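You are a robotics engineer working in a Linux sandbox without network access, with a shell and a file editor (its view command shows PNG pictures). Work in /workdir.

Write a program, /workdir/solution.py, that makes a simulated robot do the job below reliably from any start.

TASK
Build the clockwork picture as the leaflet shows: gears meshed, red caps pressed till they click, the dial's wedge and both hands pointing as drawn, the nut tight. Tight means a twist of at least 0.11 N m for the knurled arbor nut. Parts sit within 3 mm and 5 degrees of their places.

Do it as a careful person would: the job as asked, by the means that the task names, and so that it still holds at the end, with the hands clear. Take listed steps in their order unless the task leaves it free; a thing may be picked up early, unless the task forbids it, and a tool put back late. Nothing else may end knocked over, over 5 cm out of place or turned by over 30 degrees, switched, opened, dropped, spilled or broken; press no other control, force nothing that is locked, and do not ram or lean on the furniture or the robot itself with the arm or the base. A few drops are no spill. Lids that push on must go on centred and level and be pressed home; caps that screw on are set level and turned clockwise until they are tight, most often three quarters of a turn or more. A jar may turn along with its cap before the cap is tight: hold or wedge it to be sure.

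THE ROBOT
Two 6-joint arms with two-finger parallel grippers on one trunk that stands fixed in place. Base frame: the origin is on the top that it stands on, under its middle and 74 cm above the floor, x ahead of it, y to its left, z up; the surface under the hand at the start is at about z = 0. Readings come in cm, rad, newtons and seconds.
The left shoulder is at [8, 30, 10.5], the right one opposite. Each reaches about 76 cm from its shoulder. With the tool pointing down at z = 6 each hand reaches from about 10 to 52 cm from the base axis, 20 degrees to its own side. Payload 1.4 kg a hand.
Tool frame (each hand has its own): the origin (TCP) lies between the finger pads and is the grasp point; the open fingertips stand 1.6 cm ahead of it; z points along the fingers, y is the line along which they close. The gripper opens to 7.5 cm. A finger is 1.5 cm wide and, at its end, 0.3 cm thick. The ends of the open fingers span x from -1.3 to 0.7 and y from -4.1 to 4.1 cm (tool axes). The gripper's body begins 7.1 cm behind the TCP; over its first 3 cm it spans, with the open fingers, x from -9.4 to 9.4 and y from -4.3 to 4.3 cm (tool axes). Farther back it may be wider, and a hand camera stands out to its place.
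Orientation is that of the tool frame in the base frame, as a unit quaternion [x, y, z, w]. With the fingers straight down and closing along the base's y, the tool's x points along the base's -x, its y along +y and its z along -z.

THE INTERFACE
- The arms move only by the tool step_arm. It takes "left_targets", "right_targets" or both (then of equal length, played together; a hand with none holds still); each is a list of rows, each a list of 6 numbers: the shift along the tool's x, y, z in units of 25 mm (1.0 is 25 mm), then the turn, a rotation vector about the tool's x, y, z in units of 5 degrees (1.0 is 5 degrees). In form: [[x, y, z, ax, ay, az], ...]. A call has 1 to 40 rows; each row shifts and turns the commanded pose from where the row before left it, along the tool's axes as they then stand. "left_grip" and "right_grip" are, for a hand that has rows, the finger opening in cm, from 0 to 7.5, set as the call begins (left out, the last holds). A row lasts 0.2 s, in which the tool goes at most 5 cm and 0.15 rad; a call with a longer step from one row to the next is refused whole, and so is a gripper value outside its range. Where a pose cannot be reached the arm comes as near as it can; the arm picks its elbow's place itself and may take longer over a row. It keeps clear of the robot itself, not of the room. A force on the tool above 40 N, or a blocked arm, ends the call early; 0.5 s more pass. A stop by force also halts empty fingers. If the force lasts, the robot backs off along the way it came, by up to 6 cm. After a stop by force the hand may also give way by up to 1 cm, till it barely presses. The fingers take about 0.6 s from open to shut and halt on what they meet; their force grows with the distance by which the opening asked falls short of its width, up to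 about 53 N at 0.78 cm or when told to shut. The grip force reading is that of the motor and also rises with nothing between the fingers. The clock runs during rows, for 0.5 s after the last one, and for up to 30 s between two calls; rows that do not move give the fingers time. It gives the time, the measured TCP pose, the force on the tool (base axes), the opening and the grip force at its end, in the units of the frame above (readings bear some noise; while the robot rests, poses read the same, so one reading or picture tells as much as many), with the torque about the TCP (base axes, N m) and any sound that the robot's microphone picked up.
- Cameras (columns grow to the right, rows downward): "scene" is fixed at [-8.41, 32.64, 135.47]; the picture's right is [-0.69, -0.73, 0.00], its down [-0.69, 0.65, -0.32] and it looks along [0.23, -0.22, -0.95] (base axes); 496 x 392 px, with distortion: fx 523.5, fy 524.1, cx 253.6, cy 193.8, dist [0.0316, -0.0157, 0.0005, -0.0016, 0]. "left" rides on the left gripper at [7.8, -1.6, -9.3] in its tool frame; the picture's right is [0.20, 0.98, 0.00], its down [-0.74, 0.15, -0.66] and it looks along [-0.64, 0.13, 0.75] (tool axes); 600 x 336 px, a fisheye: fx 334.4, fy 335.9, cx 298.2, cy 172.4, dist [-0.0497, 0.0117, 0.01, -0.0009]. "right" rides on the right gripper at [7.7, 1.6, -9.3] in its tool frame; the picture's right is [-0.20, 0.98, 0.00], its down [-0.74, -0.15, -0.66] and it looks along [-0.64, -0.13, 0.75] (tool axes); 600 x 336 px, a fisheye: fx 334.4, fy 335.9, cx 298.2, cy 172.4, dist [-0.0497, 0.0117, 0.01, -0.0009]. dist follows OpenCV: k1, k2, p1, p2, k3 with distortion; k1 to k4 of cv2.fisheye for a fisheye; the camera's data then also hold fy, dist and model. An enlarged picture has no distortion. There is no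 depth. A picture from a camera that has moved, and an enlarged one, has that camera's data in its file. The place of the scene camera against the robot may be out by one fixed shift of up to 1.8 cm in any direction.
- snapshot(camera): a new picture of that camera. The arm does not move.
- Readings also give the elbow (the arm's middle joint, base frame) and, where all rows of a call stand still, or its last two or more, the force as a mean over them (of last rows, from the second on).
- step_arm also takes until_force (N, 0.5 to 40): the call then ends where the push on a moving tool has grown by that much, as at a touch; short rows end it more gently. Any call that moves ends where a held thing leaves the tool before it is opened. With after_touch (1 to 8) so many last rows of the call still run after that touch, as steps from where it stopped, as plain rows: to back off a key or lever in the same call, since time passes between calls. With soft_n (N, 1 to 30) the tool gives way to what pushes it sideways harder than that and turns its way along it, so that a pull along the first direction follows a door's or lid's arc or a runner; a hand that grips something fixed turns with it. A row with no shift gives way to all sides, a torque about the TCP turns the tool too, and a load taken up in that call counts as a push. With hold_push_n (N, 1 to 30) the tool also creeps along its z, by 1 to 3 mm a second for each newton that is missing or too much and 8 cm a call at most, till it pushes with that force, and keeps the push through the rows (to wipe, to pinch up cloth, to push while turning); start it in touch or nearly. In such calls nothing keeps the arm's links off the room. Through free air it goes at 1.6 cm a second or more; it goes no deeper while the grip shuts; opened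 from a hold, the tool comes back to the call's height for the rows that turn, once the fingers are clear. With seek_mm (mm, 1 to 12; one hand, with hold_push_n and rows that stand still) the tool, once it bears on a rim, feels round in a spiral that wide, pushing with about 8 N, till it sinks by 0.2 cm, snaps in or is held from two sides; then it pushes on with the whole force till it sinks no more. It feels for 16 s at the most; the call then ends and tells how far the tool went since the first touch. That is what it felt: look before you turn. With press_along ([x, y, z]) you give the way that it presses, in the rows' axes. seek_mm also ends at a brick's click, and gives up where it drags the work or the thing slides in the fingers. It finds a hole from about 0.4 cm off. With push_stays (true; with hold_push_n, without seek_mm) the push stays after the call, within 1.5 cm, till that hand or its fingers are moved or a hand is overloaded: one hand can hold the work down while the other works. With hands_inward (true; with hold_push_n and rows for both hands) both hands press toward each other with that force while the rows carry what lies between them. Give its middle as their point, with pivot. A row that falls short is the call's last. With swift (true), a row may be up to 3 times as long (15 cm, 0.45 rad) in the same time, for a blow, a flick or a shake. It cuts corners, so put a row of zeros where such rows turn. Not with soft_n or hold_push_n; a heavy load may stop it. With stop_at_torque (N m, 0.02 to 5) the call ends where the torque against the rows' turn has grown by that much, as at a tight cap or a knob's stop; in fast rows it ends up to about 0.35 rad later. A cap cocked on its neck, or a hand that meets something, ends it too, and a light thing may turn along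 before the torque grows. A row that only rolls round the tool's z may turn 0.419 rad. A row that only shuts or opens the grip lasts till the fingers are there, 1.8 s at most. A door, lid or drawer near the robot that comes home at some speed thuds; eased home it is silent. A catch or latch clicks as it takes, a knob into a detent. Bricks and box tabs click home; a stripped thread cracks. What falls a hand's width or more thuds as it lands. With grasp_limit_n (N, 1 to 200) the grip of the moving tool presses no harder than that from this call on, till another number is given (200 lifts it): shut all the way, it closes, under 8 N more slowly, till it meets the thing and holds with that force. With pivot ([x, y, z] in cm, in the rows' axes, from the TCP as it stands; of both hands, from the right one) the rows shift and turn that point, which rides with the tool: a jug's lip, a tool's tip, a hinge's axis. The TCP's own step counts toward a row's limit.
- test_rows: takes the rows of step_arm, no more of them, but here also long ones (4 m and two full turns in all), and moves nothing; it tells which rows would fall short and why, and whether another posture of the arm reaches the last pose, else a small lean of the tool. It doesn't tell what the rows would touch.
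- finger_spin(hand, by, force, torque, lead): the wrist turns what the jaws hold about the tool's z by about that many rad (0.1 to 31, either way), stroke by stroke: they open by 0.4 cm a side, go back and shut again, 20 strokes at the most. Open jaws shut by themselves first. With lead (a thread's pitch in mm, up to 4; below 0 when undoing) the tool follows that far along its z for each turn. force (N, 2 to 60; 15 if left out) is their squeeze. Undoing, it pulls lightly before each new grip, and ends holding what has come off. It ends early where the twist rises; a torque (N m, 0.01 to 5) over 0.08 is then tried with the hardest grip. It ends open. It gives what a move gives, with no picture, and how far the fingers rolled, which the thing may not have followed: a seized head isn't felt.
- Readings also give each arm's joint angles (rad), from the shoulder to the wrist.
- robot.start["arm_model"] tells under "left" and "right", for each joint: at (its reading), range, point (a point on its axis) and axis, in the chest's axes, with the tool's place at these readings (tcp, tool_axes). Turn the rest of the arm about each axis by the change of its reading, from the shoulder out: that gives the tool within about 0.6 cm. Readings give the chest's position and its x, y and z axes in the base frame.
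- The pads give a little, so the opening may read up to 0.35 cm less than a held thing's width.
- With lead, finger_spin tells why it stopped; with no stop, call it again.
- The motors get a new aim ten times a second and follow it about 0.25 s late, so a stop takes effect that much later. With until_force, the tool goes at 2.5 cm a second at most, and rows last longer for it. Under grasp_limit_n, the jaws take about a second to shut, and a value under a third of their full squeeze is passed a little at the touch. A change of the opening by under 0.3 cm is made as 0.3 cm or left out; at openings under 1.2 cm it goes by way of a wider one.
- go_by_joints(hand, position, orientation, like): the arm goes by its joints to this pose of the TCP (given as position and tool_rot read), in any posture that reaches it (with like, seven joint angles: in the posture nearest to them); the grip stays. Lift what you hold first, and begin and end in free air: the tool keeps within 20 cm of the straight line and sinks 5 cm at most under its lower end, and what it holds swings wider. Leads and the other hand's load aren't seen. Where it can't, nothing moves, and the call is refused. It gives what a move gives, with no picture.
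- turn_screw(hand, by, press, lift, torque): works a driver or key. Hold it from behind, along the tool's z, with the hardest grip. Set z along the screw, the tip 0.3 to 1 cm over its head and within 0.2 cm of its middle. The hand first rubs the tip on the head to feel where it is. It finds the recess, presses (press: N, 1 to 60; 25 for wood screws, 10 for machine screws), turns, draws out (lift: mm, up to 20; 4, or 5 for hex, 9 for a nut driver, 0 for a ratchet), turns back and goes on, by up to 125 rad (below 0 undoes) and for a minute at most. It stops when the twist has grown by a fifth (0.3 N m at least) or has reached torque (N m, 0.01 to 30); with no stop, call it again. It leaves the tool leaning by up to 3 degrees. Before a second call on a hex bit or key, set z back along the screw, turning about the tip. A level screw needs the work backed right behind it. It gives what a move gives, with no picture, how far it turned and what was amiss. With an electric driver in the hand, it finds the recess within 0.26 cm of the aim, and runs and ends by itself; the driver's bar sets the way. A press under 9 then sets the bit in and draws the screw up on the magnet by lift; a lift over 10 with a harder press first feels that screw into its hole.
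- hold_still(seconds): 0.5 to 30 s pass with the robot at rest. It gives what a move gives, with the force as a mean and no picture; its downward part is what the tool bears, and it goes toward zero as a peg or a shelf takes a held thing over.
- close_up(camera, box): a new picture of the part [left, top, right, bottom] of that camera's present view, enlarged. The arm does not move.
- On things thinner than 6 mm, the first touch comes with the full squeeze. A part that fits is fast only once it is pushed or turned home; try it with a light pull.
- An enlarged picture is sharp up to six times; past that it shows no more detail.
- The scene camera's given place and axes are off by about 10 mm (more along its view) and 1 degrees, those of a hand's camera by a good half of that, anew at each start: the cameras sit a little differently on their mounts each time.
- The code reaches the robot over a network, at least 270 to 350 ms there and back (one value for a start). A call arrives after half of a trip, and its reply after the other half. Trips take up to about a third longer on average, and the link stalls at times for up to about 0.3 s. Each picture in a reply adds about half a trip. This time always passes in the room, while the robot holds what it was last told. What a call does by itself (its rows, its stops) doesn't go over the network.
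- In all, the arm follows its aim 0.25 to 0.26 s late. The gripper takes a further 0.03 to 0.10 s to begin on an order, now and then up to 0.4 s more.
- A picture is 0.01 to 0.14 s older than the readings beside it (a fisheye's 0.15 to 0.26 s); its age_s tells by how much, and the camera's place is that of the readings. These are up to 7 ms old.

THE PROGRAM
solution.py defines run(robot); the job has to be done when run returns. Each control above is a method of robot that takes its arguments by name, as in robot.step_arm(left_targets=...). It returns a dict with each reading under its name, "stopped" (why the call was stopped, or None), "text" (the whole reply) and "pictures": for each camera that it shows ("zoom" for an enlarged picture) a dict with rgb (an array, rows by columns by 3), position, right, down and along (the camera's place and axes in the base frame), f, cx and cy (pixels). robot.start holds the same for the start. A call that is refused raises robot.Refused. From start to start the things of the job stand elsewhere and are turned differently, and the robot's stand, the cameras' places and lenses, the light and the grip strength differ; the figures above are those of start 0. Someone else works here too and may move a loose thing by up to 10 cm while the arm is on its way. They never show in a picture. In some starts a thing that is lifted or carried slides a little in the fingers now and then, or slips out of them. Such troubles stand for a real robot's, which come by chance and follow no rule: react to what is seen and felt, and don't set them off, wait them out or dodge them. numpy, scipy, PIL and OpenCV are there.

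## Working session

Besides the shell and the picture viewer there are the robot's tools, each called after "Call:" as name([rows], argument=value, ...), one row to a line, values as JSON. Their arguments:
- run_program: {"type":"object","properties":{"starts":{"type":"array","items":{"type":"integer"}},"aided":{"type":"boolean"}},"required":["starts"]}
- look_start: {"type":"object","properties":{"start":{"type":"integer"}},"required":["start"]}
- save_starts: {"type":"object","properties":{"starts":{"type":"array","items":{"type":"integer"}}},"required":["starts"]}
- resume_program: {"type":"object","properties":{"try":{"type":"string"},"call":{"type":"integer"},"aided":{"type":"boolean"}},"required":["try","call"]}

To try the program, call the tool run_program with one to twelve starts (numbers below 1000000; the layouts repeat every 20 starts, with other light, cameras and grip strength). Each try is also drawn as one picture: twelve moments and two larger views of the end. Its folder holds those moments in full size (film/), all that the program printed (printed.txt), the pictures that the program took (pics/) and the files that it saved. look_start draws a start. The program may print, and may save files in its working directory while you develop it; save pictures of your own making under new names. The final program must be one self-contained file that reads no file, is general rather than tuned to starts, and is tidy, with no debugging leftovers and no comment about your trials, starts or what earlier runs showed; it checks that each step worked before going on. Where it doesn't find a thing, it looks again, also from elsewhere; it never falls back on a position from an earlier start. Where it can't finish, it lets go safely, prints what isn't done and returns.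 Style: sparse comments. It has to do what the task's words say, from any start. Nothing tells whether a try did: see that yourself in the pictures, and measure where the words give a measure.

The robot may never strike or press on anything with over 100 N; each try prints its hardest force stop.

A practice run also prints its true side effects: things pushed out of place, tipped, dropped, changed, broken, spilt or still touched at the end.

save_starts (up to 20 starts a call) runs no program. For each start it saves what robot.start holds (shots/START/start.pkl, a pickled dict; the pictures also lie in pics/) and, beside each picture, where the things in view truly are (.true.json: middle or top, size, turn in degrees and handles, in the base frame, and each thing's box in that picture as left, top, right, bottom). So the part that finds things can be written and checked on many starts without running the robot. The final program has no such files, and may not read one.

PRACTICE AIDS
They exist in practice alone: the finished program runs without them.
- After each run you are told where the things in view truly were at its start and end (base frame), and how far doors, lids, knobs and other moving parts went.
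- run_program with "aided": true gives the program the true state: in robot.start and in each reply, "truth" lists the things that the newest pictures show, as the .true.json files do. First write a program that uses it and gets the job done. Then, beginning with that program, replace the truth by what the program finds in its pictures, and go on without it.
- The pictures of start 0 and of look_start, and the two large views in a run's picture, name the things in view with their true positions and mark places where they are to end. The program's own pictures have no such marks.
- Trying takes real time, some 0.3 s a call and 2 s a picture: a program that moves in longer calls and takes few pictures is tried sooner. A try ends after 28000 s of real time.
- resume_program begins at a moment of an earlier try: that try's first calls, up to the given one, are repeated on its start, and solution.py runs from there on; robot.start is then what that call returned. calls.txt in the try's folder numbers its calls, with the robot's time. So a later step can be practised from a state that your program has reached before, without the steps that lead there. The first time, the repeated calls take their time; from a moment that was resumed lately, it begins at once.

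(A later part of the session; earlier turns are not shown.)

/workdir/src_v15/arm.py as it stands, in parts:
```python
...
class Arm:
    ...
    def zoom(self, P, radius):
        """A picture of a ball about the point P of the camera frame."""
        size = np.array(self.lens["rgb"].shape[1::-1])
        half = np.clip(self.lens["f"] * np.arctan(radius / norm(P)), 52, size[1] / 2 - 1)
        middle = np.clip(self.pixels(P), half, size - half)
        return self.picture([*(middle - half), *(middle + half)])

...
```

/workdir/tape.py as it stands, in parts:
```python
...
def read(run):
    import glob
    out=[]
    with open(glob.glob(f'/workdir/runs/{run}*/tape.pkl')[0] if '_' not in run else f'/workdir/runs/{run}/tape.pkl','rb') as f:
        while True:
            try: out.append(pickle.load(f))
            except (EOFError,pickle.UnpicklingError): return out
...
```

Call:
run_program(starts=[8000,8001,8002,8003,8004,8006,8010,8014,8016,8017,8018,8019])

```text
start 8000: the program ran to its end; ended at 1009 s after 511 calls; force stops 0; side effects: none; picture: runs/020_start8000/film.png
truly, at the start (base frame, cm): painted slate with axles middle [29.1, 0.2, 2.6], turned -87.0 degrees; brass gear wheel middle [40.3, 30.7, 1.2], turned 85.0 degrees; silver gear wheel middle [17.0, 32.1, 0.8], turned 179.0 degrees; copper gear wheel middle [40.1, 40.7, 1.2], turned -28.0 degrees; black gear wheel middle [24.3, 24.3, 1.4], turned -26.0 degrees; blue gear wheel middle [24.3, 37.0, 1.4], turned -90.0 degrees; clock dial middle [30.1, -18.4, 1.1], turned 172.0 degrees; black hour hand middle [28.3, -41.8, 1.1], turned 130.0 degrees; blue minute hand middle [38.7, -38.8, 1.4], turned 103.0 degrees; red axle cap middle [20.7, -32.8, 1.3], turned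 103.0 degrees; red axle cap middle [17.2, -41.9, 0.7], turned 66.0 degrees; red axle cap middle [40.2, -32.0, 0.7], turned -179.0 degrees; red axle cap middle [27.9, -29.1, 1.3], turned -169.0 degrees; red axle cap middle [36.9, -26.7, 1.3], turned 95.0 degrees; knurled arbor nut middle [39.9, -18.7, 0.7], turned -147.0 degrees; gear wheel board middle [29.5, 29.5, 0.3], turned -90.0 degrees
truly, at the end (base frame, cm): painted slate with axles middle [29.1, 0.2, 2.6], turned -87.0 degrees; brass gear wheel middle [27.4, 9.1, 2.5], turned 44.0 degrees; silver gear wheel middle [24.7, 4.8, 2.5], turned 68.0 degrees; copper gear wheel middle [27.9, 1.5, 2.5], turned -174.0 degrees; black gear wheel middle [29.5, -2.4, 2.5], turned -74.0 degrees; blue gear wheel middle [27.1, -5.3, 2.5], turned 121.0 degrees; clock dial middle [33.9, -8.7, 2.0], turned -87.0 degrees; black hour hand middle [34.0, -9.4, 2.9], turned -177.0 degrees; blue minute hand middle [33.8, -7.8, 3.8], turned 3.0 degrees; red axle cap middle [27.8, 1.5, 4.0], turned 99.0 degrees; red axle cap middle [27.1, -5.3, 4.0], turned 85.0 degrees; red axle cap middle [29.5, -2.4, 4.0], turned -40.0 degrees; red axle cap middle [24.7, 4.8, 4.0], turned -75.0 degrees; red axle cap middle [27.4, 9.2, 4.0], turned -64.0 degrees; knurled arbor nut middle [33.9, -8.7, 4.9], turned 148.0 degrees; clock parts board middle [29.5, -29.5, 0.3], turned -90.0 degrees
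The clockwork picture is built.

start 8001: the program ran to its end; ended at 979 s after 498 calls; force stops 0; side effects: none; picture: runs/020_start8001/film.png
truly, at the start (base frame, cm): painted slate with axles middle [26.1, 14.4, 2.6], turned 170.0 degrees; brass gear wheel middle [38.0, 48.3, 1.4], turned -104.0 degrees; silver gear wheel middle [25.6, 41.7, 1.4], turned 5.0 degrees; copper gear wheel middle [25.1, 30.4, 1.4], turned -105.0 degrees; black gear wheel middle [39.5, 35.3, 1.3], turned -111.0 degrees; blue gear wheel middle [16.6, 48.2, 0.8], turned -116.0 degrees; clock dial middle [34.0, -6.7, 1.0], turned 98.0 degrees; black hour hand middle [33.4, -26.2, 1.1], turned -91.0 degrees; blue minute hand middle [28.0, -19.0, 1.1], turned 64.0 degrees; red axle cap middle [27.8, -8.6, 1.3], turned -136.0 degrees; red axle cap middle [29.0, -27.9, 1.3], turned -68.0 degrees; knurled arbor nut middle [38.3, -22.8, 1.2], turned 88.0 degrees; gear wheel board middle [29.5, 39.5, 0.3], turned -90.0 degrees; clock parts board middle [29.5, -19.5, 0.3], turned -90.0 degrees; clockwork leaflet middle [56.9, 16.3, 13.3], turned -88.0 degrees; red ribbon reel middle [57.5, -35.0, 1.2], turned -90.0 degrees
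truly, at the end (base frame, cm): painted slate with axles middle [26.1, 14.4, 2.6], turned 170.0 degrees; brass gear wheel middle [35.2, 14.0, 2.5], turned 170.0 degrees; silver gear wheel middle [31.5, 17.6, 2.5], turned -65.0 degrees; copper gear wheel middle [27.6, 15.4, 2.5], turned 163.0 degrees; black gear wheel middle [23.4, 14.6, 2.5], turned -66.0 degrees; blue gear wheel middle [21.1, 17.6, 2.5], turned 138.0 degrees; clock dial middle [16.3, 11.7, 2.0], turned 171.0 degrees; black hour hand middle [15.6, 11.8, 2.9], turned 81.0 degrees; blue minute hand middle [17.3, 11.5, 3.8], turned -100.0 degrees; red axle cap middle [35.2, 14.0, 4.0], turned -166.0 degrees; red axle cap middle [27.6, 15.4, 4.0], turned -150.0 degrees; red axle cap middle [31.6, 17.6, 4.0], turned 81.0 degrees; red axle cap middle [23.5, 14.6, 4.0], turned -169.0 degrees; red axle cap middle [21.1, 17.6, 4.0], turned -147.0 degrees; knurled arbor nut middle [16.3, 11.7, 4.9], turned 7.0 degrees; gear wheel board middle [29.5, 39.5, 0.3], turned -90.0 degrees
The clockwork picture is built.

start 8002: the program ran to its end; ended at 1010 s after 542 calls; force stops 0; side effects: none; picture: runs/020_start8002/film.png
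truly, at the start (base frame, cm): painted slate with axles middle [31.5, -0.6, 2.6], turned 169.0 degrees; brass gear wheel middle [38.8, 32.0, 1.4], turned -90.0 degrees; silver gear wheel middle [19.3, 33.0, 0.8], turned 147.0 degrees; copper gear wheel middle [30.7, 15.3, 1.4], turned 177.0 degrees; black gear wheel middle [24.2, 15.9, 1.2], turned 93.0 degrees; blue gear wheel middle [27.4, 33.3, 1.4], turned 95.0 degrees; clock dial middle [38.4, -22.1, 1.0], turned 177.0 degrees; black hour hand middle [41.3, -35.8, 1.1], turned 179.0 degrees; blue minute hand middle [26.0, -39.6, 1.1], turned 160.0 degrees; red axle cap middle [44.4, -44.5, 0.7], turned -54.0 degrees; red axle cap middle [21.6, -24.5, 0.7], turned 29.0 degrees; red axle cap middle [30.2, -40.4, 1.3], turned 31.0 degrees; red axle cap middle [32.0, -34.7, 1.3], turned 40.0 degrees; red axle cap middle [27.7, -33.8, 1.3], turned 15.0 degrees; knurled arbor nut middle [35.9, -48.3, 1.0], turned -175.0 degrees; gear wheel board middle [34.5, 24.5, 0.3], turned -90.0 degrees
truly, at the end (base frame, cm): painted slate with axles middle [31.5, -0.6, 2.6], turned 169.0 degrees; brass gear wheel middle [40.6, -1.1, 2.5], turned -84.0 degrees; silver gear wheel middle [37.0, 2.6, 2.5], turned 98.0 degrees; copper gear wheel middle [33.1, 0.4, 2.5], turned 154.0 degrees; black gear wheel middle [28.9, -0.3, 2.5], turned 55.0 degrees; blue gear wheel middle [26.5, 2.7, 2.5], turned -65.0 degrees; clock dial middle [21.6, -3.1, 2.0], turned 169.0 degrees; black hour hand middle [20.9, -2.9, 2.9], turned 79.0 degrees; blue minute hand middle [22.6, -3.2, 3.8], turned -100.0 degrees; red axle cap middle [26.6, 2.7, 4.0], turned -178.0 degrees; red axle cap middle [40.6, -1.1, 4.0], turned 104.0 degrees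; red axle cap middle [37.0, 2.6, 4.0], turned 161.0 degrees; knurled arbor nut middle [21.6, -3.1, 4.9], turned 16.0 degrees; clock parts board middle [33.8, -35.2, 0.3], turned -89.0 degrees; rumpled yellow t-shirt middle [29.0, 52.4, 2.8], its own corners (two of the hem, then the upper outer ends) [[22.7, 54.2, 0.2], [25.6, 45.5, 0.2], [28.6, 42.8, 0.1], [24.6, 60.6, 0.1]], the middle of its top edge [38.9, 50.3, 0.2], 20% lying open; gear wheel board middle [34.5, 24.5, 0.3], turned -90.0 degrees
black gear: the black gear is not where it was
The clockwork picture is built.

start 8003: the program ran to its end; ended at 906 s after 486 calls; force stops 0; side effects: none; picture: runs/020_start8003/film.png
truly, at the start (base frame, cm): painted slate with axles middle [24.2, 14.4, 2.6], turned -88.0 degrees; brass gear wheel middle [31.0, 52.7, 1.4], turned -117.0 degrees; silver gear wheel middle [8.4, 49.7, 0.8], turned 21.0 degrees; copper gear wheel middle [21.8, 35.2, 1.4], turned -69.0 degrees; black gear wheel middle [29.5, 37.2, 1.4], turned -124.0 degrees; blue gear wheel middle [19.6, 49.5, 1.4], turned 88.0 degrees; clock dial middle [27.9, -8.2, 1.1], turned 165.0 degrees; black hour hand middle [22.1, -19.4, 1.1], turned 102.0 degrees; blue minute hand middle [28.8, -17.7, 1.1], turned 70.0 degrees; red axle cap middle [20.4, -14.5, 1.3], turned 9.0 degrees; red axle cap middle [15.6, -13.2, 1.3], turned 43.0 degrees; red axle cap middle [31.8, -28.2, 0.7], turned -176.0 degrees; red axle cap middle [22.5, -25.9, 1.3], turned -135.0 degrees; red axle cap middle [21.7, -10.0, 1.3], turned -111.0 degrees; knurled arbor nut middle [34.9, -11.2, 0.7], turned 63.0 degrees; clockwork leaflet middle [49.7, 16.3, 13.3], turned -87.0 degrees
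truly, at the end (base frame, cm): painted slate with axles middle [24.3, 14.4, 2.6], turned -88.0 degrees; brass gear wheel middle [22.8, 23.4, 2.5], turned -170.0 degrees; silver gear wheel middle [19.9, 19.1, 2.5], turned -82.0 degrees; copper gear wheel middle [23.0, 15.7, 2.5], turned -175.0 degrees; black gear wheel middle [24.5, 11.8, 2.5], turned 178.0 degrees; blue gear wheel middle [22.1, 8.9, 2.5], turned 1.0 degrees; clock dial middle [28.8, 5.4, 2.0], turned -88.0 degrees; black hour hand middle [28.8, 4.6, 2.9], turned -179.0 degrees; blue minute hand middle [28.8, 6.3, 3.8], turned 1.0 degrees; red axle cap middle [23.0, 15.7, 4.0], turned -12.0 degrees; red axle cap middle [20.0, 19.1, 4.0], turned 75.0 degrees; red axle cap middle [22.1, 8.9, 4.0], turned 165.0 degrees; red axle cap middle [24.5, 11.8, 4.0], turned -28.0 degrees; red axle cap middle [22.8, 23.4, 4.0], turned -94.0 degrees; knurled arbor nut middle [28.8, 5.4, 4.9], turned 88.0 degrees; napkin middle [20.0, -40.3, 2.0], its own corners [[19.1, -31.5, 0.1], [17.7, -38.5, 0.6], [19.0, -50.7, 0.1], [28.1, -34.4, 0.1]], 24% lying open
The clockwork picture is built.

start 8004: the program ran to its end; ended at 1016 s after 538 calls; force stops 0; side effects: none; picture: runs/020_start8004/film.png
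truly, at the start (base frame, cm): painted slate with axles middle [29.6, 10.4, 2.6], turned -97.0 degrees; brass gear wheel middle [35.3, 44.9, 1.4], turned 29.0 degrees; silver gear wheel middle [16.4, 45.7, 0.8], turned 64.0 degrees; copper gear wheel middle [29.1, 31.5, 1.4], turned -104.0 degrees; black gear wheel middle [37.8, 35.4, 1.4], turned 180.0 degrees; blue gear wheel middle [25.8, 40.6, 1.4], turned 4.0 degrees; clock dial middle [38.7, -30.9, 0.9], turned 27.0 degrees; black hour hand middle [26.7, -22.2, 1.1], turned -1.0 degrees; red axle cap middle [25.6, -29.6, 1.3], turned -102.0 degrees; red axle cap middle [28.0, -8.3, 1.3], turned 126.0 degrees; red axle cap middle [30.8, -18.0, 1.3], turned -17.0 degrees; knurled arbor nut middle [37.6, -10.3, 1.2], turned -158.0 degrees; gear wheel board middle [29.5, 39.5, 0.3], turned -90.0 degrees; clock parts board middle [28.5, -19.0, 0.3], turned -93.0 degrees; clockwork leaflet middle [57.0, 18.4, 13.3], turned -94.0 degrees; red ribbon reel middle [57.5, -35.0, 1.2], turned -90.0 degrees
truly, at the end (base frame, cm): painted slate with axles middle [29.6, 10.4, 2.6], turned -97.0 degrees; brass gear wheel middle [29.5, 19.5, 2.5], turned 1.0 degrees; silver gear wheel middle [26.1, 15.6, 2.5], turned -32.0 degrees; copper gear wheel middle [28.6, 11.9, 2.5], turned -143.0 degrees; black gear wheel middle [29.6, 7.7, 2.5], turned 24.0 degrees; blue gear wheel middle [26.7, 5.3, 2.5], turned -79.0 degrees; clock dial middle [32.8, 0.8, 2.0], turned -97.0 degrees; black hour hand middle [32.7, 0.1, 2.9], turned 173.0 degrees; blue minute hand middle [32.9, 1.7, 3.8], turned -8.0 degrees; red axle cap middle [29.5, 19.5, 4.0], turned -103.0 degrees; red axle cap middle [26.7, 5.3, 4.0], turned -93.0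 degrees; red axle cap middle [26.1, 15.7, 4.0], turned 119.0 degrees; knurled arbor nut middle [32.8, 0.8, 4.9], turned 169.0 degrees; gear wheel board middle [29.5, 39.5, 0.3], turned -90.0 degrees; napkin middle [25.0, -45.3, 2.0], its own corners [[24.1, -36.5, 0.1], [22.7, -43.5, 0.6], [24.0, -55.7, 0.1], [33.1, -39.4, 0.1]], 24% lying open; clock parts board middle [28.4, -19.4, 0.3], turned -93.0 degrees
The clockwork picture is built.

start 8006: the program ran to its end; ended at 1024 s after 547 calls; force stops 0; side effects: none; picture: runs/020_start8006/film.png
truly, at the start (base frame, cm): painted slate with axles middle [21.5, 5.0, 2.6], turned 2.0 degrees; brass gear wheel middle [34.6, 47.0, 1.3], turned 29.0 degrees; silver gear wheel middle [20.6, 35.6, 1.4], turned -81.0 degrees; copper gear wheel middle [28.1, 34.4, 1.4], turned -105.0 degrees; black gear wheel middle [19.9, 22.8, 1.3], turned -4.0 degrees; blue gear wheel middle [21.8, 43.3, 1.4], turned 158.0 degrees; clock dial middle [28.2, -20.4, 1.1], turned 104.0 degrees; black hour hand middle [19.5, -29.2, 1.1], turned -76.0 degrees; blue minute hand middle [21.4, -12.1, 1.1], turned -75.0 degrees; red axle cap middle [20.0, -18.4, 1.3], turned 102.0 degrees; red axle cap middle [33.4, -33.8, 1.3], turned 126.0 degrees; red axle cap middle [13.1, -20.3, 0.7], turned -81.0 degrees; red axle cap middle [34.6, -23.9, 1.3], turned -170.0 degrees; red axle cap middle [25.0, -27.8, 1.3], turned 172.0 degrees; knurled arbor nut middle [17.5, -33.6, 1.2], turned 143.0 degrees; clockwork leaflet middle [48.6, -7.1, 13.3], turned -91.0 degrees
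truly, at the end (base frame, cm): painted slate with axles middle [21.5, 5.0, 2.6], turned 2.0 degrees; brass gear wheel middle [12.5, 3.4, 2.5], turned -111.0 degrees; silver gear wheel middle [16.9, 0.7, 2.5], turned -81.0 degrees; copper gear wheel middle [20.2, 3.7, 2.5], turned 172.0 degrees; black gear wheel middle [24.2, 5.3, 2.5], turned -120.0 degrees; blue gear wheel middle [27.0, 2.9, 2.5], turned 38.0 degrees; clock dial middle [30.5, 9.7, 2.0], turned 2.0 degrees; black hour hand middle [31.3, 9.7, 2.9], turned -88.0 degrees; blue minute hand middle [29.6, 9.6, 3.8], turned 92.0 degrees; red axle cap middle [27.1, 2.9, 4.0], turned -176.0 degrees; red axle cap middle [20.2, 3.7, 4.0], turned -86.0 degrees; red axle cap middle [24.1, 5.3, 4.0], turned -39.0 degrees; red axle cap middle [16.9, 0.7, 4.0], turned 171.0 degrees; red axle cap middle [12.6, 3.4, 4.0], turned -97.0 degrees; knurled arbor nut middle [30.5, 9.7, 4.9], turned 13.0 degrees; gear wheel board middle [25.7, 36.9, 0.3], turned -81.0 degrees
black gear: the black gear left the fingers
cap: the cap is not where it was
The clockwork picture is built.

start 8010: the program ran to its end; ended at 1139 s after 577 calls; force stops 0; side effects: none; picture: runs/020_start8010/film.png
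truly, at the start (base frame, cm): painted slate with axles middle [31.4, 12.8, 2.6], turned 6.0 degrees; brass gear wheel middle [39.2, 47.3, 1.4], turned -92.0 degrees; silver gear wheel middle [30.3, 39.4, 1.4], turned -48.0 degrees; copper gear wheel middle [39.2, 30.2, 1.4], turned -92.0 degrees; black gear wheel middle [41.1, 39.6, 1.4], turned -9.0 degrees; clock dial middle [36.2, -11.2, 1.1], turned 99.0 degrees; black hour hand middle [28.0, -15.7, 1.1], turned 110.0 degrees; blue minute hand middle [26.3, -6.9, 1.0], turned 178.0 degrees; red axle cap middle [29.8, -27.8, 1.3], turned -172.0 degrees; red axle cap middle [47.1, -18.7, 0.8], turned -63.0 degrees; red axle cap middle [23.7, -15.8, 0.7], turned -72.0 degrees; red axle cap middle [25.6, -12.0, 1.3], turned 154.0 degrees; red axle cap middle [25.5, -28.0, 1.3], turned 130.0 degrees; knurled arbor nut middle [32.0, -32.5, 1.0], turned 157.0 degrees; clock parts board middle [34.5, -19.5, 0.3], turned -90.0 degrees; gear wheel board middle [34.6, 40.0, 0.3], turned -92.0 degrees
truly, at the end (base frame, cm): painted slate with axles middle [31.4, 12.8, 2.6], turned 6.0 degrees; brass gear wheel middle [22.6, 10.7, 2.5], turned -158.0 degrees; silver gear wheel middle [27.1, 8.2, 2.5], turned -109.0 degrees; copper gear wheel middle [30.2, 11.5, 2.5], turned -119.0 degrees; black gear wheel middle [34.0, 13.3, 2.5], turned -55.0 degrees; blue gear wheel middle [37.1, 11.1, 2.5], turned -119.0 degrees; clock dial middle [40.1, 18.1, 2.0], turned 6.0 degrees; black hour hand middle [40.8, 18.1, 2.9], turned -84.0 degrees; blue minute hand middle [39.2, 17.9, 3.8], turned 96.0 degrees; red axle cap middle [30.2, 11.4, 4.0], turned -74.0 degrees; red axle cap middle [37.1, 11.1, 4.0], turned 35.0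 degrees; red axle cap middle [27.1, 8.2, 4.0], turned -131.0 degrees; red axle cap middle [22.6, 10.7, 4.0], turned 94.0 degrees; red axle cap middle [34.0, 13.3, 4.0], turned -94.0 degrees; knurled arbor nut middle [40.1, 18.0, 4.9], turned -19.0 degrees; napkin middle [30.0, -45.2, 1.9], its own corners [[28.9, -35.9, 0.1], [27.7, -43.5, 0.6], [29.0, -55.7, 0.1], [38.1, -39.4, 0.1]], 24% lying open
dial: the slate is not where it was
The clockwork picture is built.

start 8014: the program ran to its end; ended at 1278 s after 660 calls; force stops 0; side effects: none; picture: runs/020_start8014/film.png
truly, at the start (base frame, cm): painted slate with axles middle [35.0, 16.3, 2.6], turned -92.0 degrees; brass gear wheel middle [39.1, 54.9, 1.4], turned 71.0 degrees; silver gear wheel middle [12.6, 44.3, 0.8], turned 85.0 degrees; copper gear wheel middle [39.3, 37.0, 1.4], turned -90.0 degrees; black gear wheel middle [41.8, 44.3, 1.4], turned 115.0 degrees; blue gear wheel middle [28.9, 48.1, 1.4], turned 5.0 degrees; clock dial middle [38.5, -6.5, 1.1], turned 180.0 degrees; black hour hand middle [32.8, -13.4, 1.1], turned 72.0 degrees; blue minute hand middle [40.8, -17.9, 1.1], turned -90.0 degrees; red axle cap middle [28.1, -24.1, 1.3], turned 128.0 degrees; red axle cap middle [27.0, -18.9, 1.3], turned -8.0 degrees; red axle cap middle [28.1, 0.5, 0.7], turned -94.0 degrees; red axle cap middle [45.4, -6.7, 0.7], turned 129.0 degrees; red axle cap middle [43.0, -12.6, 1.3], turned 56.0 degrees; knurled arbor nut middle [44.8, -23.6, 0.9], turned -99.0 degrees; napkin middle [30.0, -40.3, 2.0], its own corners [[29.1, -31.5, 0.1], [27.7, -38.5, 0.6], [29.0, -50.7, 0.1], [38.1, -34.4, 0.1]], 24% lying open
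truly, at the end (base frame, cm): painted slate with axles middle [35.5, 16.8, 2.6], turned -89.0 degrees; brass gear wheel middle [34.1, 25.7, 2.5], turned -25.0 degrees; silver gear wheel middle [31.2, 21.5, 2.5], turned 130.0 degrees; copper gear wheel middle [34.2, 18.1, 2.5], turned -118.0 degrees; black gear wheel middle [35.7, 14.1, 2.5], turned -34.0 degrees; blue gear wheel middle [33.2, 11.3, 2.5], turned -77.0 degrees; clock dial middle [39.9, 7.6, 2.0], turned -89.0 degrees; black hour hand middle [39.9, 6.9, 2.9], turned -179.0 degrees; blue minute hand middle [39.9, 8.6, 3.8], turned 1.0 degrees; red axle cap middle [34.2, 18.1, 4.0], turned 93.0 degrees; red axle cap middle [34.2, 25.8, 4.0], turned 167.0 degrees; red axle cap middle [31.3, 21.5, 4.0], turned 106.0 degrees; knurled arbor nut middle [39.9, 7.7, 4.9], turned 50.0 degrees; napkin middle [30.0, -40.3, 2.0], its own corners [[29.1, -31.5, 0.1], [27.7, -38.5, 0.6], [29.0, -50.7, 0.1], [38.1, -34.4, 0.1]], 24% lying open; gear wheel board middle [34.5, 44.5, 0.3], turned -90.0 degrees; clock parts board middle [34.5, -14.5, 0.3], turned -90.0 degrees
blue gear: the blue gear left the fingers
hour hand: the hour hand does not line up
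The clockwork picture is built.

start 8016: the program ran to its end; ended at 1065 s after 550 calls; force stops 0; side effects: none; picture: runs/020_start8016/film.png
truly, at the start (base frame, cm): painted slate with axles middle [29.5, 0.0, 2.6], turned -90.0 degrees; brass gear wheel middle [35.9, 30.4, 1.4], turned 157.0 degrees; silver gear wheel middle [15.8, 31.4, 0.8], turned -144.0 degrees; copper gear wheel middle [38.3, 19.1, 1.4], turned -161.0 degrees; black gear wheel middle [27.8, 22.3, 1.4], turned -104.0 degrees; blue gear wheel middle [24.3, 37.0, 1.4], turned -90.0 degrees; clock dial middle [33.6, -25.3, 1.1], turned -79.0 degrees; black hour hand middle [28.7, -40.2, 1.1], turned 140.0 degrees; blue minute hand middle [21.4, -38.1, 1.1], turned 23.0 degrees; red axle cap middle [29.4, -16.1, 0.7], turned -165.0 degrees; red axle cap middle [36.4, -16.6, 1.0], turned -170.0 degrees; red axle cap middle [26.1, -23.2, 1.3], turned 50.0 degrees; red axle cap middle [41.8, -38.4, 0.7], turned 106.0 degrees; red axle cap middle [23.7, -32.9, 1.3], turned 118.0 degrees; knurled arbor nut middle [28.4, -34.2, 1.2], turned 115.0 degrees; clock parts board middle [30.2, -29.6, 0.3], turned -93.0 degrees
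truly, at the end (base frame, cm): painted slate with axles middle [29.5, 0.0, 2.6], turned -90.0 degrees; brass gear wheel middle [28.3, 9.0, 2.5], turned 41.0 degrees; silver gear wheel middle [25.4, 4.8, 2.5], turned 94.0 degrees; copper gear wheel middle [28.3, 1.4, 2.5], turned -136.0 degrees; black gear wheel middle [29.7, -2.6, 2.5], turned -151.0 degrees; blue gear wheel middle [27.2, -5.4, 2.5], turned -166.0 degrees; clock dial middle [33.9, -9.2, 2.0], turned -90.0 degrees; black hour hand middle [33.9, -9.9, 2.9], turned 180.0 degrees; blue minute hand middle [33.8, -8.2, 3.8], turned 0.0 degrees; red axle cap middle [28.3, 9.0, 4.0], turned -135.0 degrees; red axle cap middle [28.3, 1.3, 4.0], turned -119.0 degrees; red axle cap middle [25.4, 4.8, 4.0], turned 102.0 degrees; red axle cap middle [27.2, -5.4, 4.0], turned -15.0 degrees; red axle cap middle [29.7, -2.6, 4.0], turned -121.0 degrees; knurled arbor nut middle [33.8, -9.2, 4.9], turned 162.0 degrees; clock parts board middle [30.2, -29.5, 0.3], turned -93.0 degrees
silver gear: the silver gear is not where it was
The clockwork picture is built.

start 8017: the program ran to its end; ended at 1020 s after 527 calls; force stops 0; side effects: none; picture: runs/020_start8017/film.png
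truly, at the start (base frame, cm): painted slate with axles middle [31.3, 9.5, 2.6], turned -87.0 degrees; brass gear wheel middle [39.4, 49.5, 1.4], turned -151.0 degrees; silver gear wheel middle [8.3, 47.5, 0.8], turned 18.0 degrees; copper gear wheel middle [37.5, 29.7, 1.4], turned 103.0 degrees; black gear wheel middle [20.9, 28.6, 1.4], turned -171.0 degrees; blue gear wheel middle [25.4, 44.1, 1.4], turned 55.0 degrees; clock dial middle [33.9, -11.3, 1.1], turned -17.0 degrees; black hour hand middle [20.0, -23.7, 1.1], turned 176.0 degrees; blue minute hand middle [18.9, -10.2, 0.8], turned 115.0 degrees; red axle cap middle [25.9, -25.5, 1.3], turned 37.0 degrees; red axle cap middle [30.9, -21.7, 1.3], turned 87.0 degrees; red axle cap middle [20.8, -31.1, 1.3], turned -152.0 degrees; red axle cap middle [36.7, -28.4, 1.3], turned -134.0 degrees; red axle cap middle [39.3, -17.5, 1.0], turned -85.0 degrees; knurled arbor nut middle [34.8, -33.3, 1.2], turned -150.0 degrees; gear wheel board middle [30.1, 39.6, 0.3], turned -91.0 degrees
truly, at the end (base frame, cm): painted slate with axles middle [31.3, 9.5, 2.6], turned -87.0 degrees; brass gear wheel middle [29.7, 18.4, 2.5], turned 91.0 degrees; copper gear wheel middle [30.0, 10.8, 2.5], turned 123.0 degrees; black gear wheel middle [31.7, 6.9, 2.5], turned -138.0 degrees; blue gear wheel middle [29.3, 4.0, 2.5], turned -28.0 degrees; clock dial middle [36.1, 0.6, 2.0], turned -87.0 degrees; black hour hand middle [36.2, -0.1, 2.9], turned -177.0 degrees; blue minute hand middle [36.0, 1.5, 3.8], turned 3.0 degrees; red axle cap middle [29.3, 4.0, 4.0], turned -17.0 degrees; knurled arbor nut middle [36.1, 0.6, 4.9], turned -54.0 degrees; gear wheel board middle [30.1, 39.6, 0.3], turned -91.0 degrees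; napkin middle [25.0, -45.3, 2.0], its own corners [[24.1, -36.5, 0.1], [22.7, -43.5, 0.6], [24.0, -55.7, 0.1], [33.1, -39.4, 0.1]], 24% lying open; clock parts board middle [28.8, -20.6, 0.3], turned -94.0 degrees; rumpled yellow t-shirt middle [24.0, 67.4, 2.8], its own corners (two of the hem, then the upper outer ends) [[17.7, 69.2, 0.2], [20.6, 60.5, 0.2], [23.6, 57.8, 0.1], [19.6, 75.6, 0.1]], the middle of its top edge [33.9, 65.3, 0.2], 20% lying open; red ribbon reel middle [57.5, -35.0, 1.2], turned -90.0 degrees; cone of jute string middle [64.5, -51.0, 6.1], turned 90.0 degrees
dial: the dial is not where it was
The clockwork picture is built.

start 8018: the program ran to its end; ended at 973 s after 491 calls; force stops 0; side effects: none; picture: runs/020_start8018/film.png
truly, at the start (base frame, cm): painted slate with axles middle [30.8, 10.4, 2.6], turned -92.0 degrees; brass gear wheel middle [29.7, 49.8, 1.4], turned 91.0 degrees; silver gear wheel middle [24.3, 39.0, 1.4], turned -90.0 degrees; copper gear wheel middle [29.2, 31.6, 1.4], turned 119.0 degrees; black gear wheel middle [39.7, 44.0, 1.2], turned 143.0 degrees; blue gear wheel middle [17.0, 44.6, 0.8], turned 174.0 degrees; clock dial middle [38.5, -8.9, 1.1], turned 133.0 degrees; black hour hand middle [25.8, -6.4, 0.8], turned 87.0 degrees; blue minute hand middle [28.6, -11.1, 1.1], turned 118.0 degrees; red axle cap middle [36.9, -28.6, 1.3], turned 75.0 degrees; red axle cap middle [19.2, -20.9, 0.9], turned 68.0 degrees; red axle cap middle [19.3, -16.2, 1.0], turned 58.0 degrees; red axle cap middle [18.7, -33.2, 0.7], turned 58.0 degrees; knurled arbor nut middle [20.6, -6.3, 0.9], turned -105.0 degrees; gear wheel board middle [29.5, 39.5, 0.3], turned -90.0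 degrees; clock parts board middle [29.5, -19.5, 0.3], turned -90.0 degrees
truly, at the end (base frame, cm): painted slate with axles middle [30.8, 10.4, 2.6], turned -92.0 degrees; brass gear wheel middle [29.9, 19.4, 2.5], turned 23.0 degrees; silver gear wheel middle [26.8, 15.3, 2.5], turned 125.0 degrees; copper gear wheel middle [29.6, 11.8, 2.5], turned 81.0 degrees; black gear wheel middle [30.9, 7.7, 2.5], turned 175.0 degrees; blue gear wheel middle [28.4, 5.0, 2.5], turned 21.0 degrees; clock dial middle [34.9, 1.1, 2.0], turned -91.0 degrees; black hour hand middle [34.9, 0.4, 2.9], turned 178.0 degrees; blue minute hand middle [34.9, 2.0, 3.8], turned -5.0 degrees; red axle cap middle [31.0, 7.7, 4.0], turned -157.0 degrees; red axle cap middle [26.8, 15.3, 4.0], turned -68.0 degrees; red axle cap middle [29.7, 11.7, 4.0], turned 63.0 degrees; red axle cap middle [29.9, 19.4, 4.0], turned 52.0 degrees; red axle cap middle [28.4, 5.0, 4.0], turned -106.0 degrees; knurled arbor nut middle [34.9, 1.0, 4.9], turned -147.0 degrees; gear wheel board middle [29.5, 39.5, 0.3], turned -90.0 degrees
The clockwork picture is built.

start 8019: the program ran to its end; ended at 995 s after 505 calls; force stops 0; side effects: none; picture: runs/020_start8019/film.png
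truly, at the start (base frame, cm): painted slate with axles middle [26.1, 4.7, 2.6], turned 3.0 degrees; brass gear wheel middle [37.8, 46.7, 1.4], turned 57.0 degrees; silver gear wheel middle [25.0, 40.4, 1.4], turned 93.0 degrees; copper gear wheel middle [36.6, 29.2, 1.4], turned -65.0 degrees; black gear wheel middle [28.4, 34.4, 1.4], turned 21.0 degrees; clock dial middle [37.7, -9.9, 1.1], turned -148.0 degrees; blue minute hand middle [38.7, -29.3, 1.1], turned 175.0 degrees; red axle cap middle [27.6, -19.2, 1.3], turned 144.0 degrees; red axle cap middle [41.8, -24.2, 0.7], turned -124.0 degrees; red axle cap middle [34.1, -30.3, 1.3], turned 82.0 degrees; red axle cap middle [28.6, -28.9, 1.3], turned 10.0 degrees; red axle cap middle [20.4, -19.8, 1.3], turned -78.0 degrees; knurled arbor nut middle [25.1, -9.0, 1.2], turned -164.0 degrees; gear wheel board middle [29.5, 39.5, 0.3], turned -90.0 degrees; clock parts board middle [29.5, -19.5, 0.3], turned -90.0 degrees; red ribbon reel middle [57.5, -35.0, 1.2], turned -90.0 degrees
truly, at the end (base frame, cm): painted slate with axles middle [26.1, 4.7, 2.6], turned 3.0 degrees; brass gear wheel middle [17.1, 3.0, 2.5], turned -63.0 degrees; silver gear wheel middle [21.6, 0.3, 2.5], turned 11.0 degrees; copper gear wheel middle [24.8, 3.3, 2.5], turned -126.0 degrees; black gear wheel middle [28.8, 5.0, 2.5], turned -51.0 degrees; blue gear wheel middle [31.7, 2.6, 2.5], turned 160.0 degrees; clock dial middle [35.1, 9.5, 2.0], turned 3.0 degrees; black hour hand middle [35.8, 9.4, 2.9], turned -88.0 degrees; blue minute hand middle [34.1, 9.4, 3.8], turned 93.0 degrees; red axle cap middle [21.5, 0.3, 4.0], turned -125.0 degrees; red axle cap middle [31.7, 2.6, 4.0], turned 120.0 degrees; red axle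 cap middle [28.7, 5.0, 4.0], turned -132.0 degrees; red axle cap middle [24.8, 3.4, 4.0], turned 120.0 degrees; red axle cap middle [17.2, 3.0, 4.0], turned 26.0 degrees; knurled arbor nut middle [35.0, 9.4, 4.9], turned 164.0 degrees; gear wheel board middle [29.5, 39.5, 0.3], turned -90.0 degrees
The clockwork picture is built.
```

```bash
cd /workdir; ls runs/020_start8017 runs/020_start8017/film; ls runs/020_start8017/pics | tail -5; ls runs/020_start8017/pics | wc -l; tail -12 runs/020_start8017/calls.txt | cut -c1-250; du -sh runs; df -h /workdir | tail -1
```

```text
runs/020_start8017:
calls.txt
film
film.png
pics
printed.txt
solution.py

runs/020_start8017/film:
00_0s.png
01_41s.png
02_80s.png
03_120s.png
04_178s.png
05_251s.png
06_312s.png
07_428s.png
08_592s.png
09_738s.png
10_881s.png
11_1020s.png
579_zoom.png
580_zoom.json
580_zoom.png
581_zoom.json
581_zoom.png
498
516 999.3 s close_up
517 999.9 s close_up
518 1001.7 s step_arm
519 1004.0 s step_arm
520 1005.4 s step_arm
521 1007.3 s step_arm
522 1008.8 s step_arm
523 1010.6 s step_arm
524 1011.0 s close_up
525 1011.6 s close_up
526 1013.2 s close_up
527 1020.0 s step_arm
9.1G	runs
/dev/vda        252G   11G   71G  13% /
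```

View /workdir/runs/020_start8017/film.png

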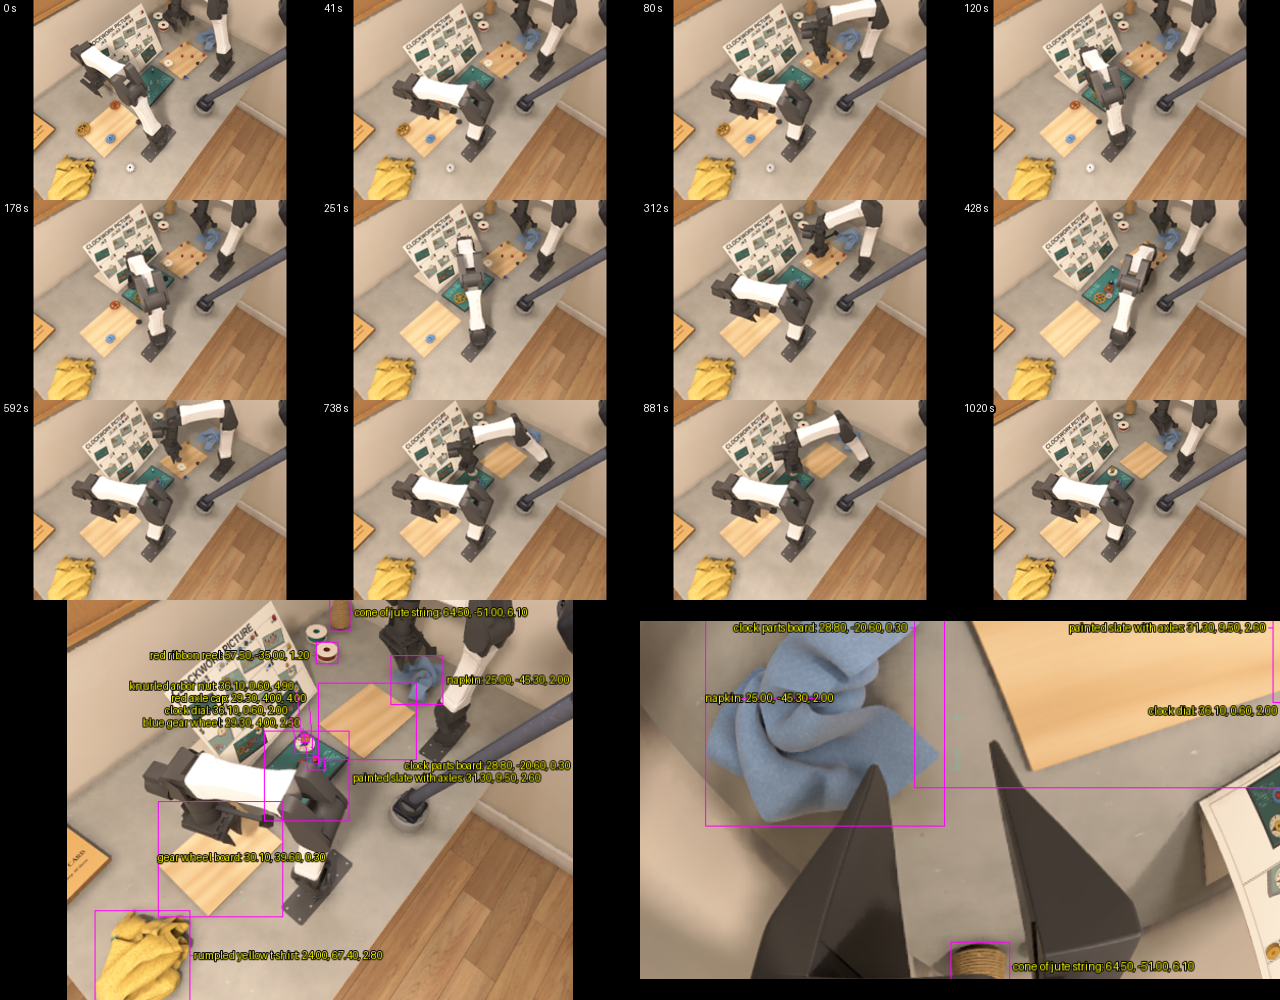

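```bash
cd /workdir && cat > lastview.py <<'EOF'
import sys,glob,cv2,numpy as np
ims=[]
for r in sys.argv[1:]:
    d=glob.glob(f'runs/*start{r}')[-1]
    F=sorted(glob.glob(d+'/pics/*zoom.png'),key=lambda f:int(f.split('/')[-1].split('_')[0]))
    W=[f for f in F[-60:] if (lambda s:s[1]>1.3*s[0])(cv2.imread(f).shape)]
    def red(f):
        b,g,rr=cv2.imread(f).astype(int).transpose(2,0,1); return ((rr>2*g+20)&(rr>2*b)&(g<1.4*b+10)).sum()
    f=max(W,key=red); im=cv2.resize(cv2.imread(f),(760,480)); cv2.putText(im,r+' '+f.split('/')[-1],(5,20),0,0.7,(0,255,255),2); ims.append(im)
if len(ims)%2: ims.append(ims[0]*0)
cv2.imwrite('v/last.png',np.vstack([np.hstack(ims[i:i+2]) for i in range(0,len(ims),2)]))
EOF
python lastview.py 8017 8002 8004 8014
```

```text
Traceback (most recent call last):
  File "/workdir/lastview.py", line 9, in <module>
    f=max(W,key=red); im=cv2.resize(cv2.imread(f),(760,480)); cv2.putText(im,r+' '+f.split('/')[-1],(5,20),0,0.7,(0,255,255),2); ims.append(im)
ValueError: max() iterable argument is empty
```

View /workdir/v/last.png

```text
The path /workdir/v/last.png does not exist. Please provide a valid path.
```

```bash
cd /workdir && python - <<'EOF'
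import glob,cv2,json
F=sorted(glob.glob('runs/020_start8017/pics/*zoom.png'),key=lambda f:int(f.split('/')[-1].split('_')[0]))
print(len(F),[(f.split('/')[-1],cv2.imread(f).shape[:2]) for f in F[-14:]])
print(open(F[-3].replace('.png','.json')).read()[:600])
EOF
```

```text
246 [('533_zoom.png', (600, 600)), ('540_zoom.png', (600, 600)), ('541_zoom.png', (600, 600)), ('548_zoom.png', (600, 600)), ('549_zoom.png', (600, 600)), ('556_zoom.png', (600, 600)), ('557_zoom.png', (600, 600)), ('563_zoom.png', (600, 600)), ('565_zoom.png', (600, 600)), ('571_zoom.png', (600, 600)), ('572_zoom.png', (600, 600)), ('579_zoom.png', (600, 600)), ('580_zoom.png', (600, 600)), ('581_zoom.png', (600, 600))]
{"position": [41.12, -3.25, 19.19], "right": [-0.6763, -0.7354, -0.0418], "down": [-0.5923, 0.509, 0.6245], "along": [-0.438, 0.4472, -0.7799], "f": 411.4, "cx": 295.9, "cy": 371.9, "age_s": 0.197}
```

```bash
cd /workdir && sed -i 's/W=\[f for f in F\[-60:\].*/W=[f for f in F[-60:] if json.load(open(f[:-3]+"json"))["f"]<500]/; s/import sys,glob/import json,sys,glob/; s/(760,480)/(600,600)/' lastview.py && python lastview.py 8017 8002 8004 8014
```

```text
(no output)
```

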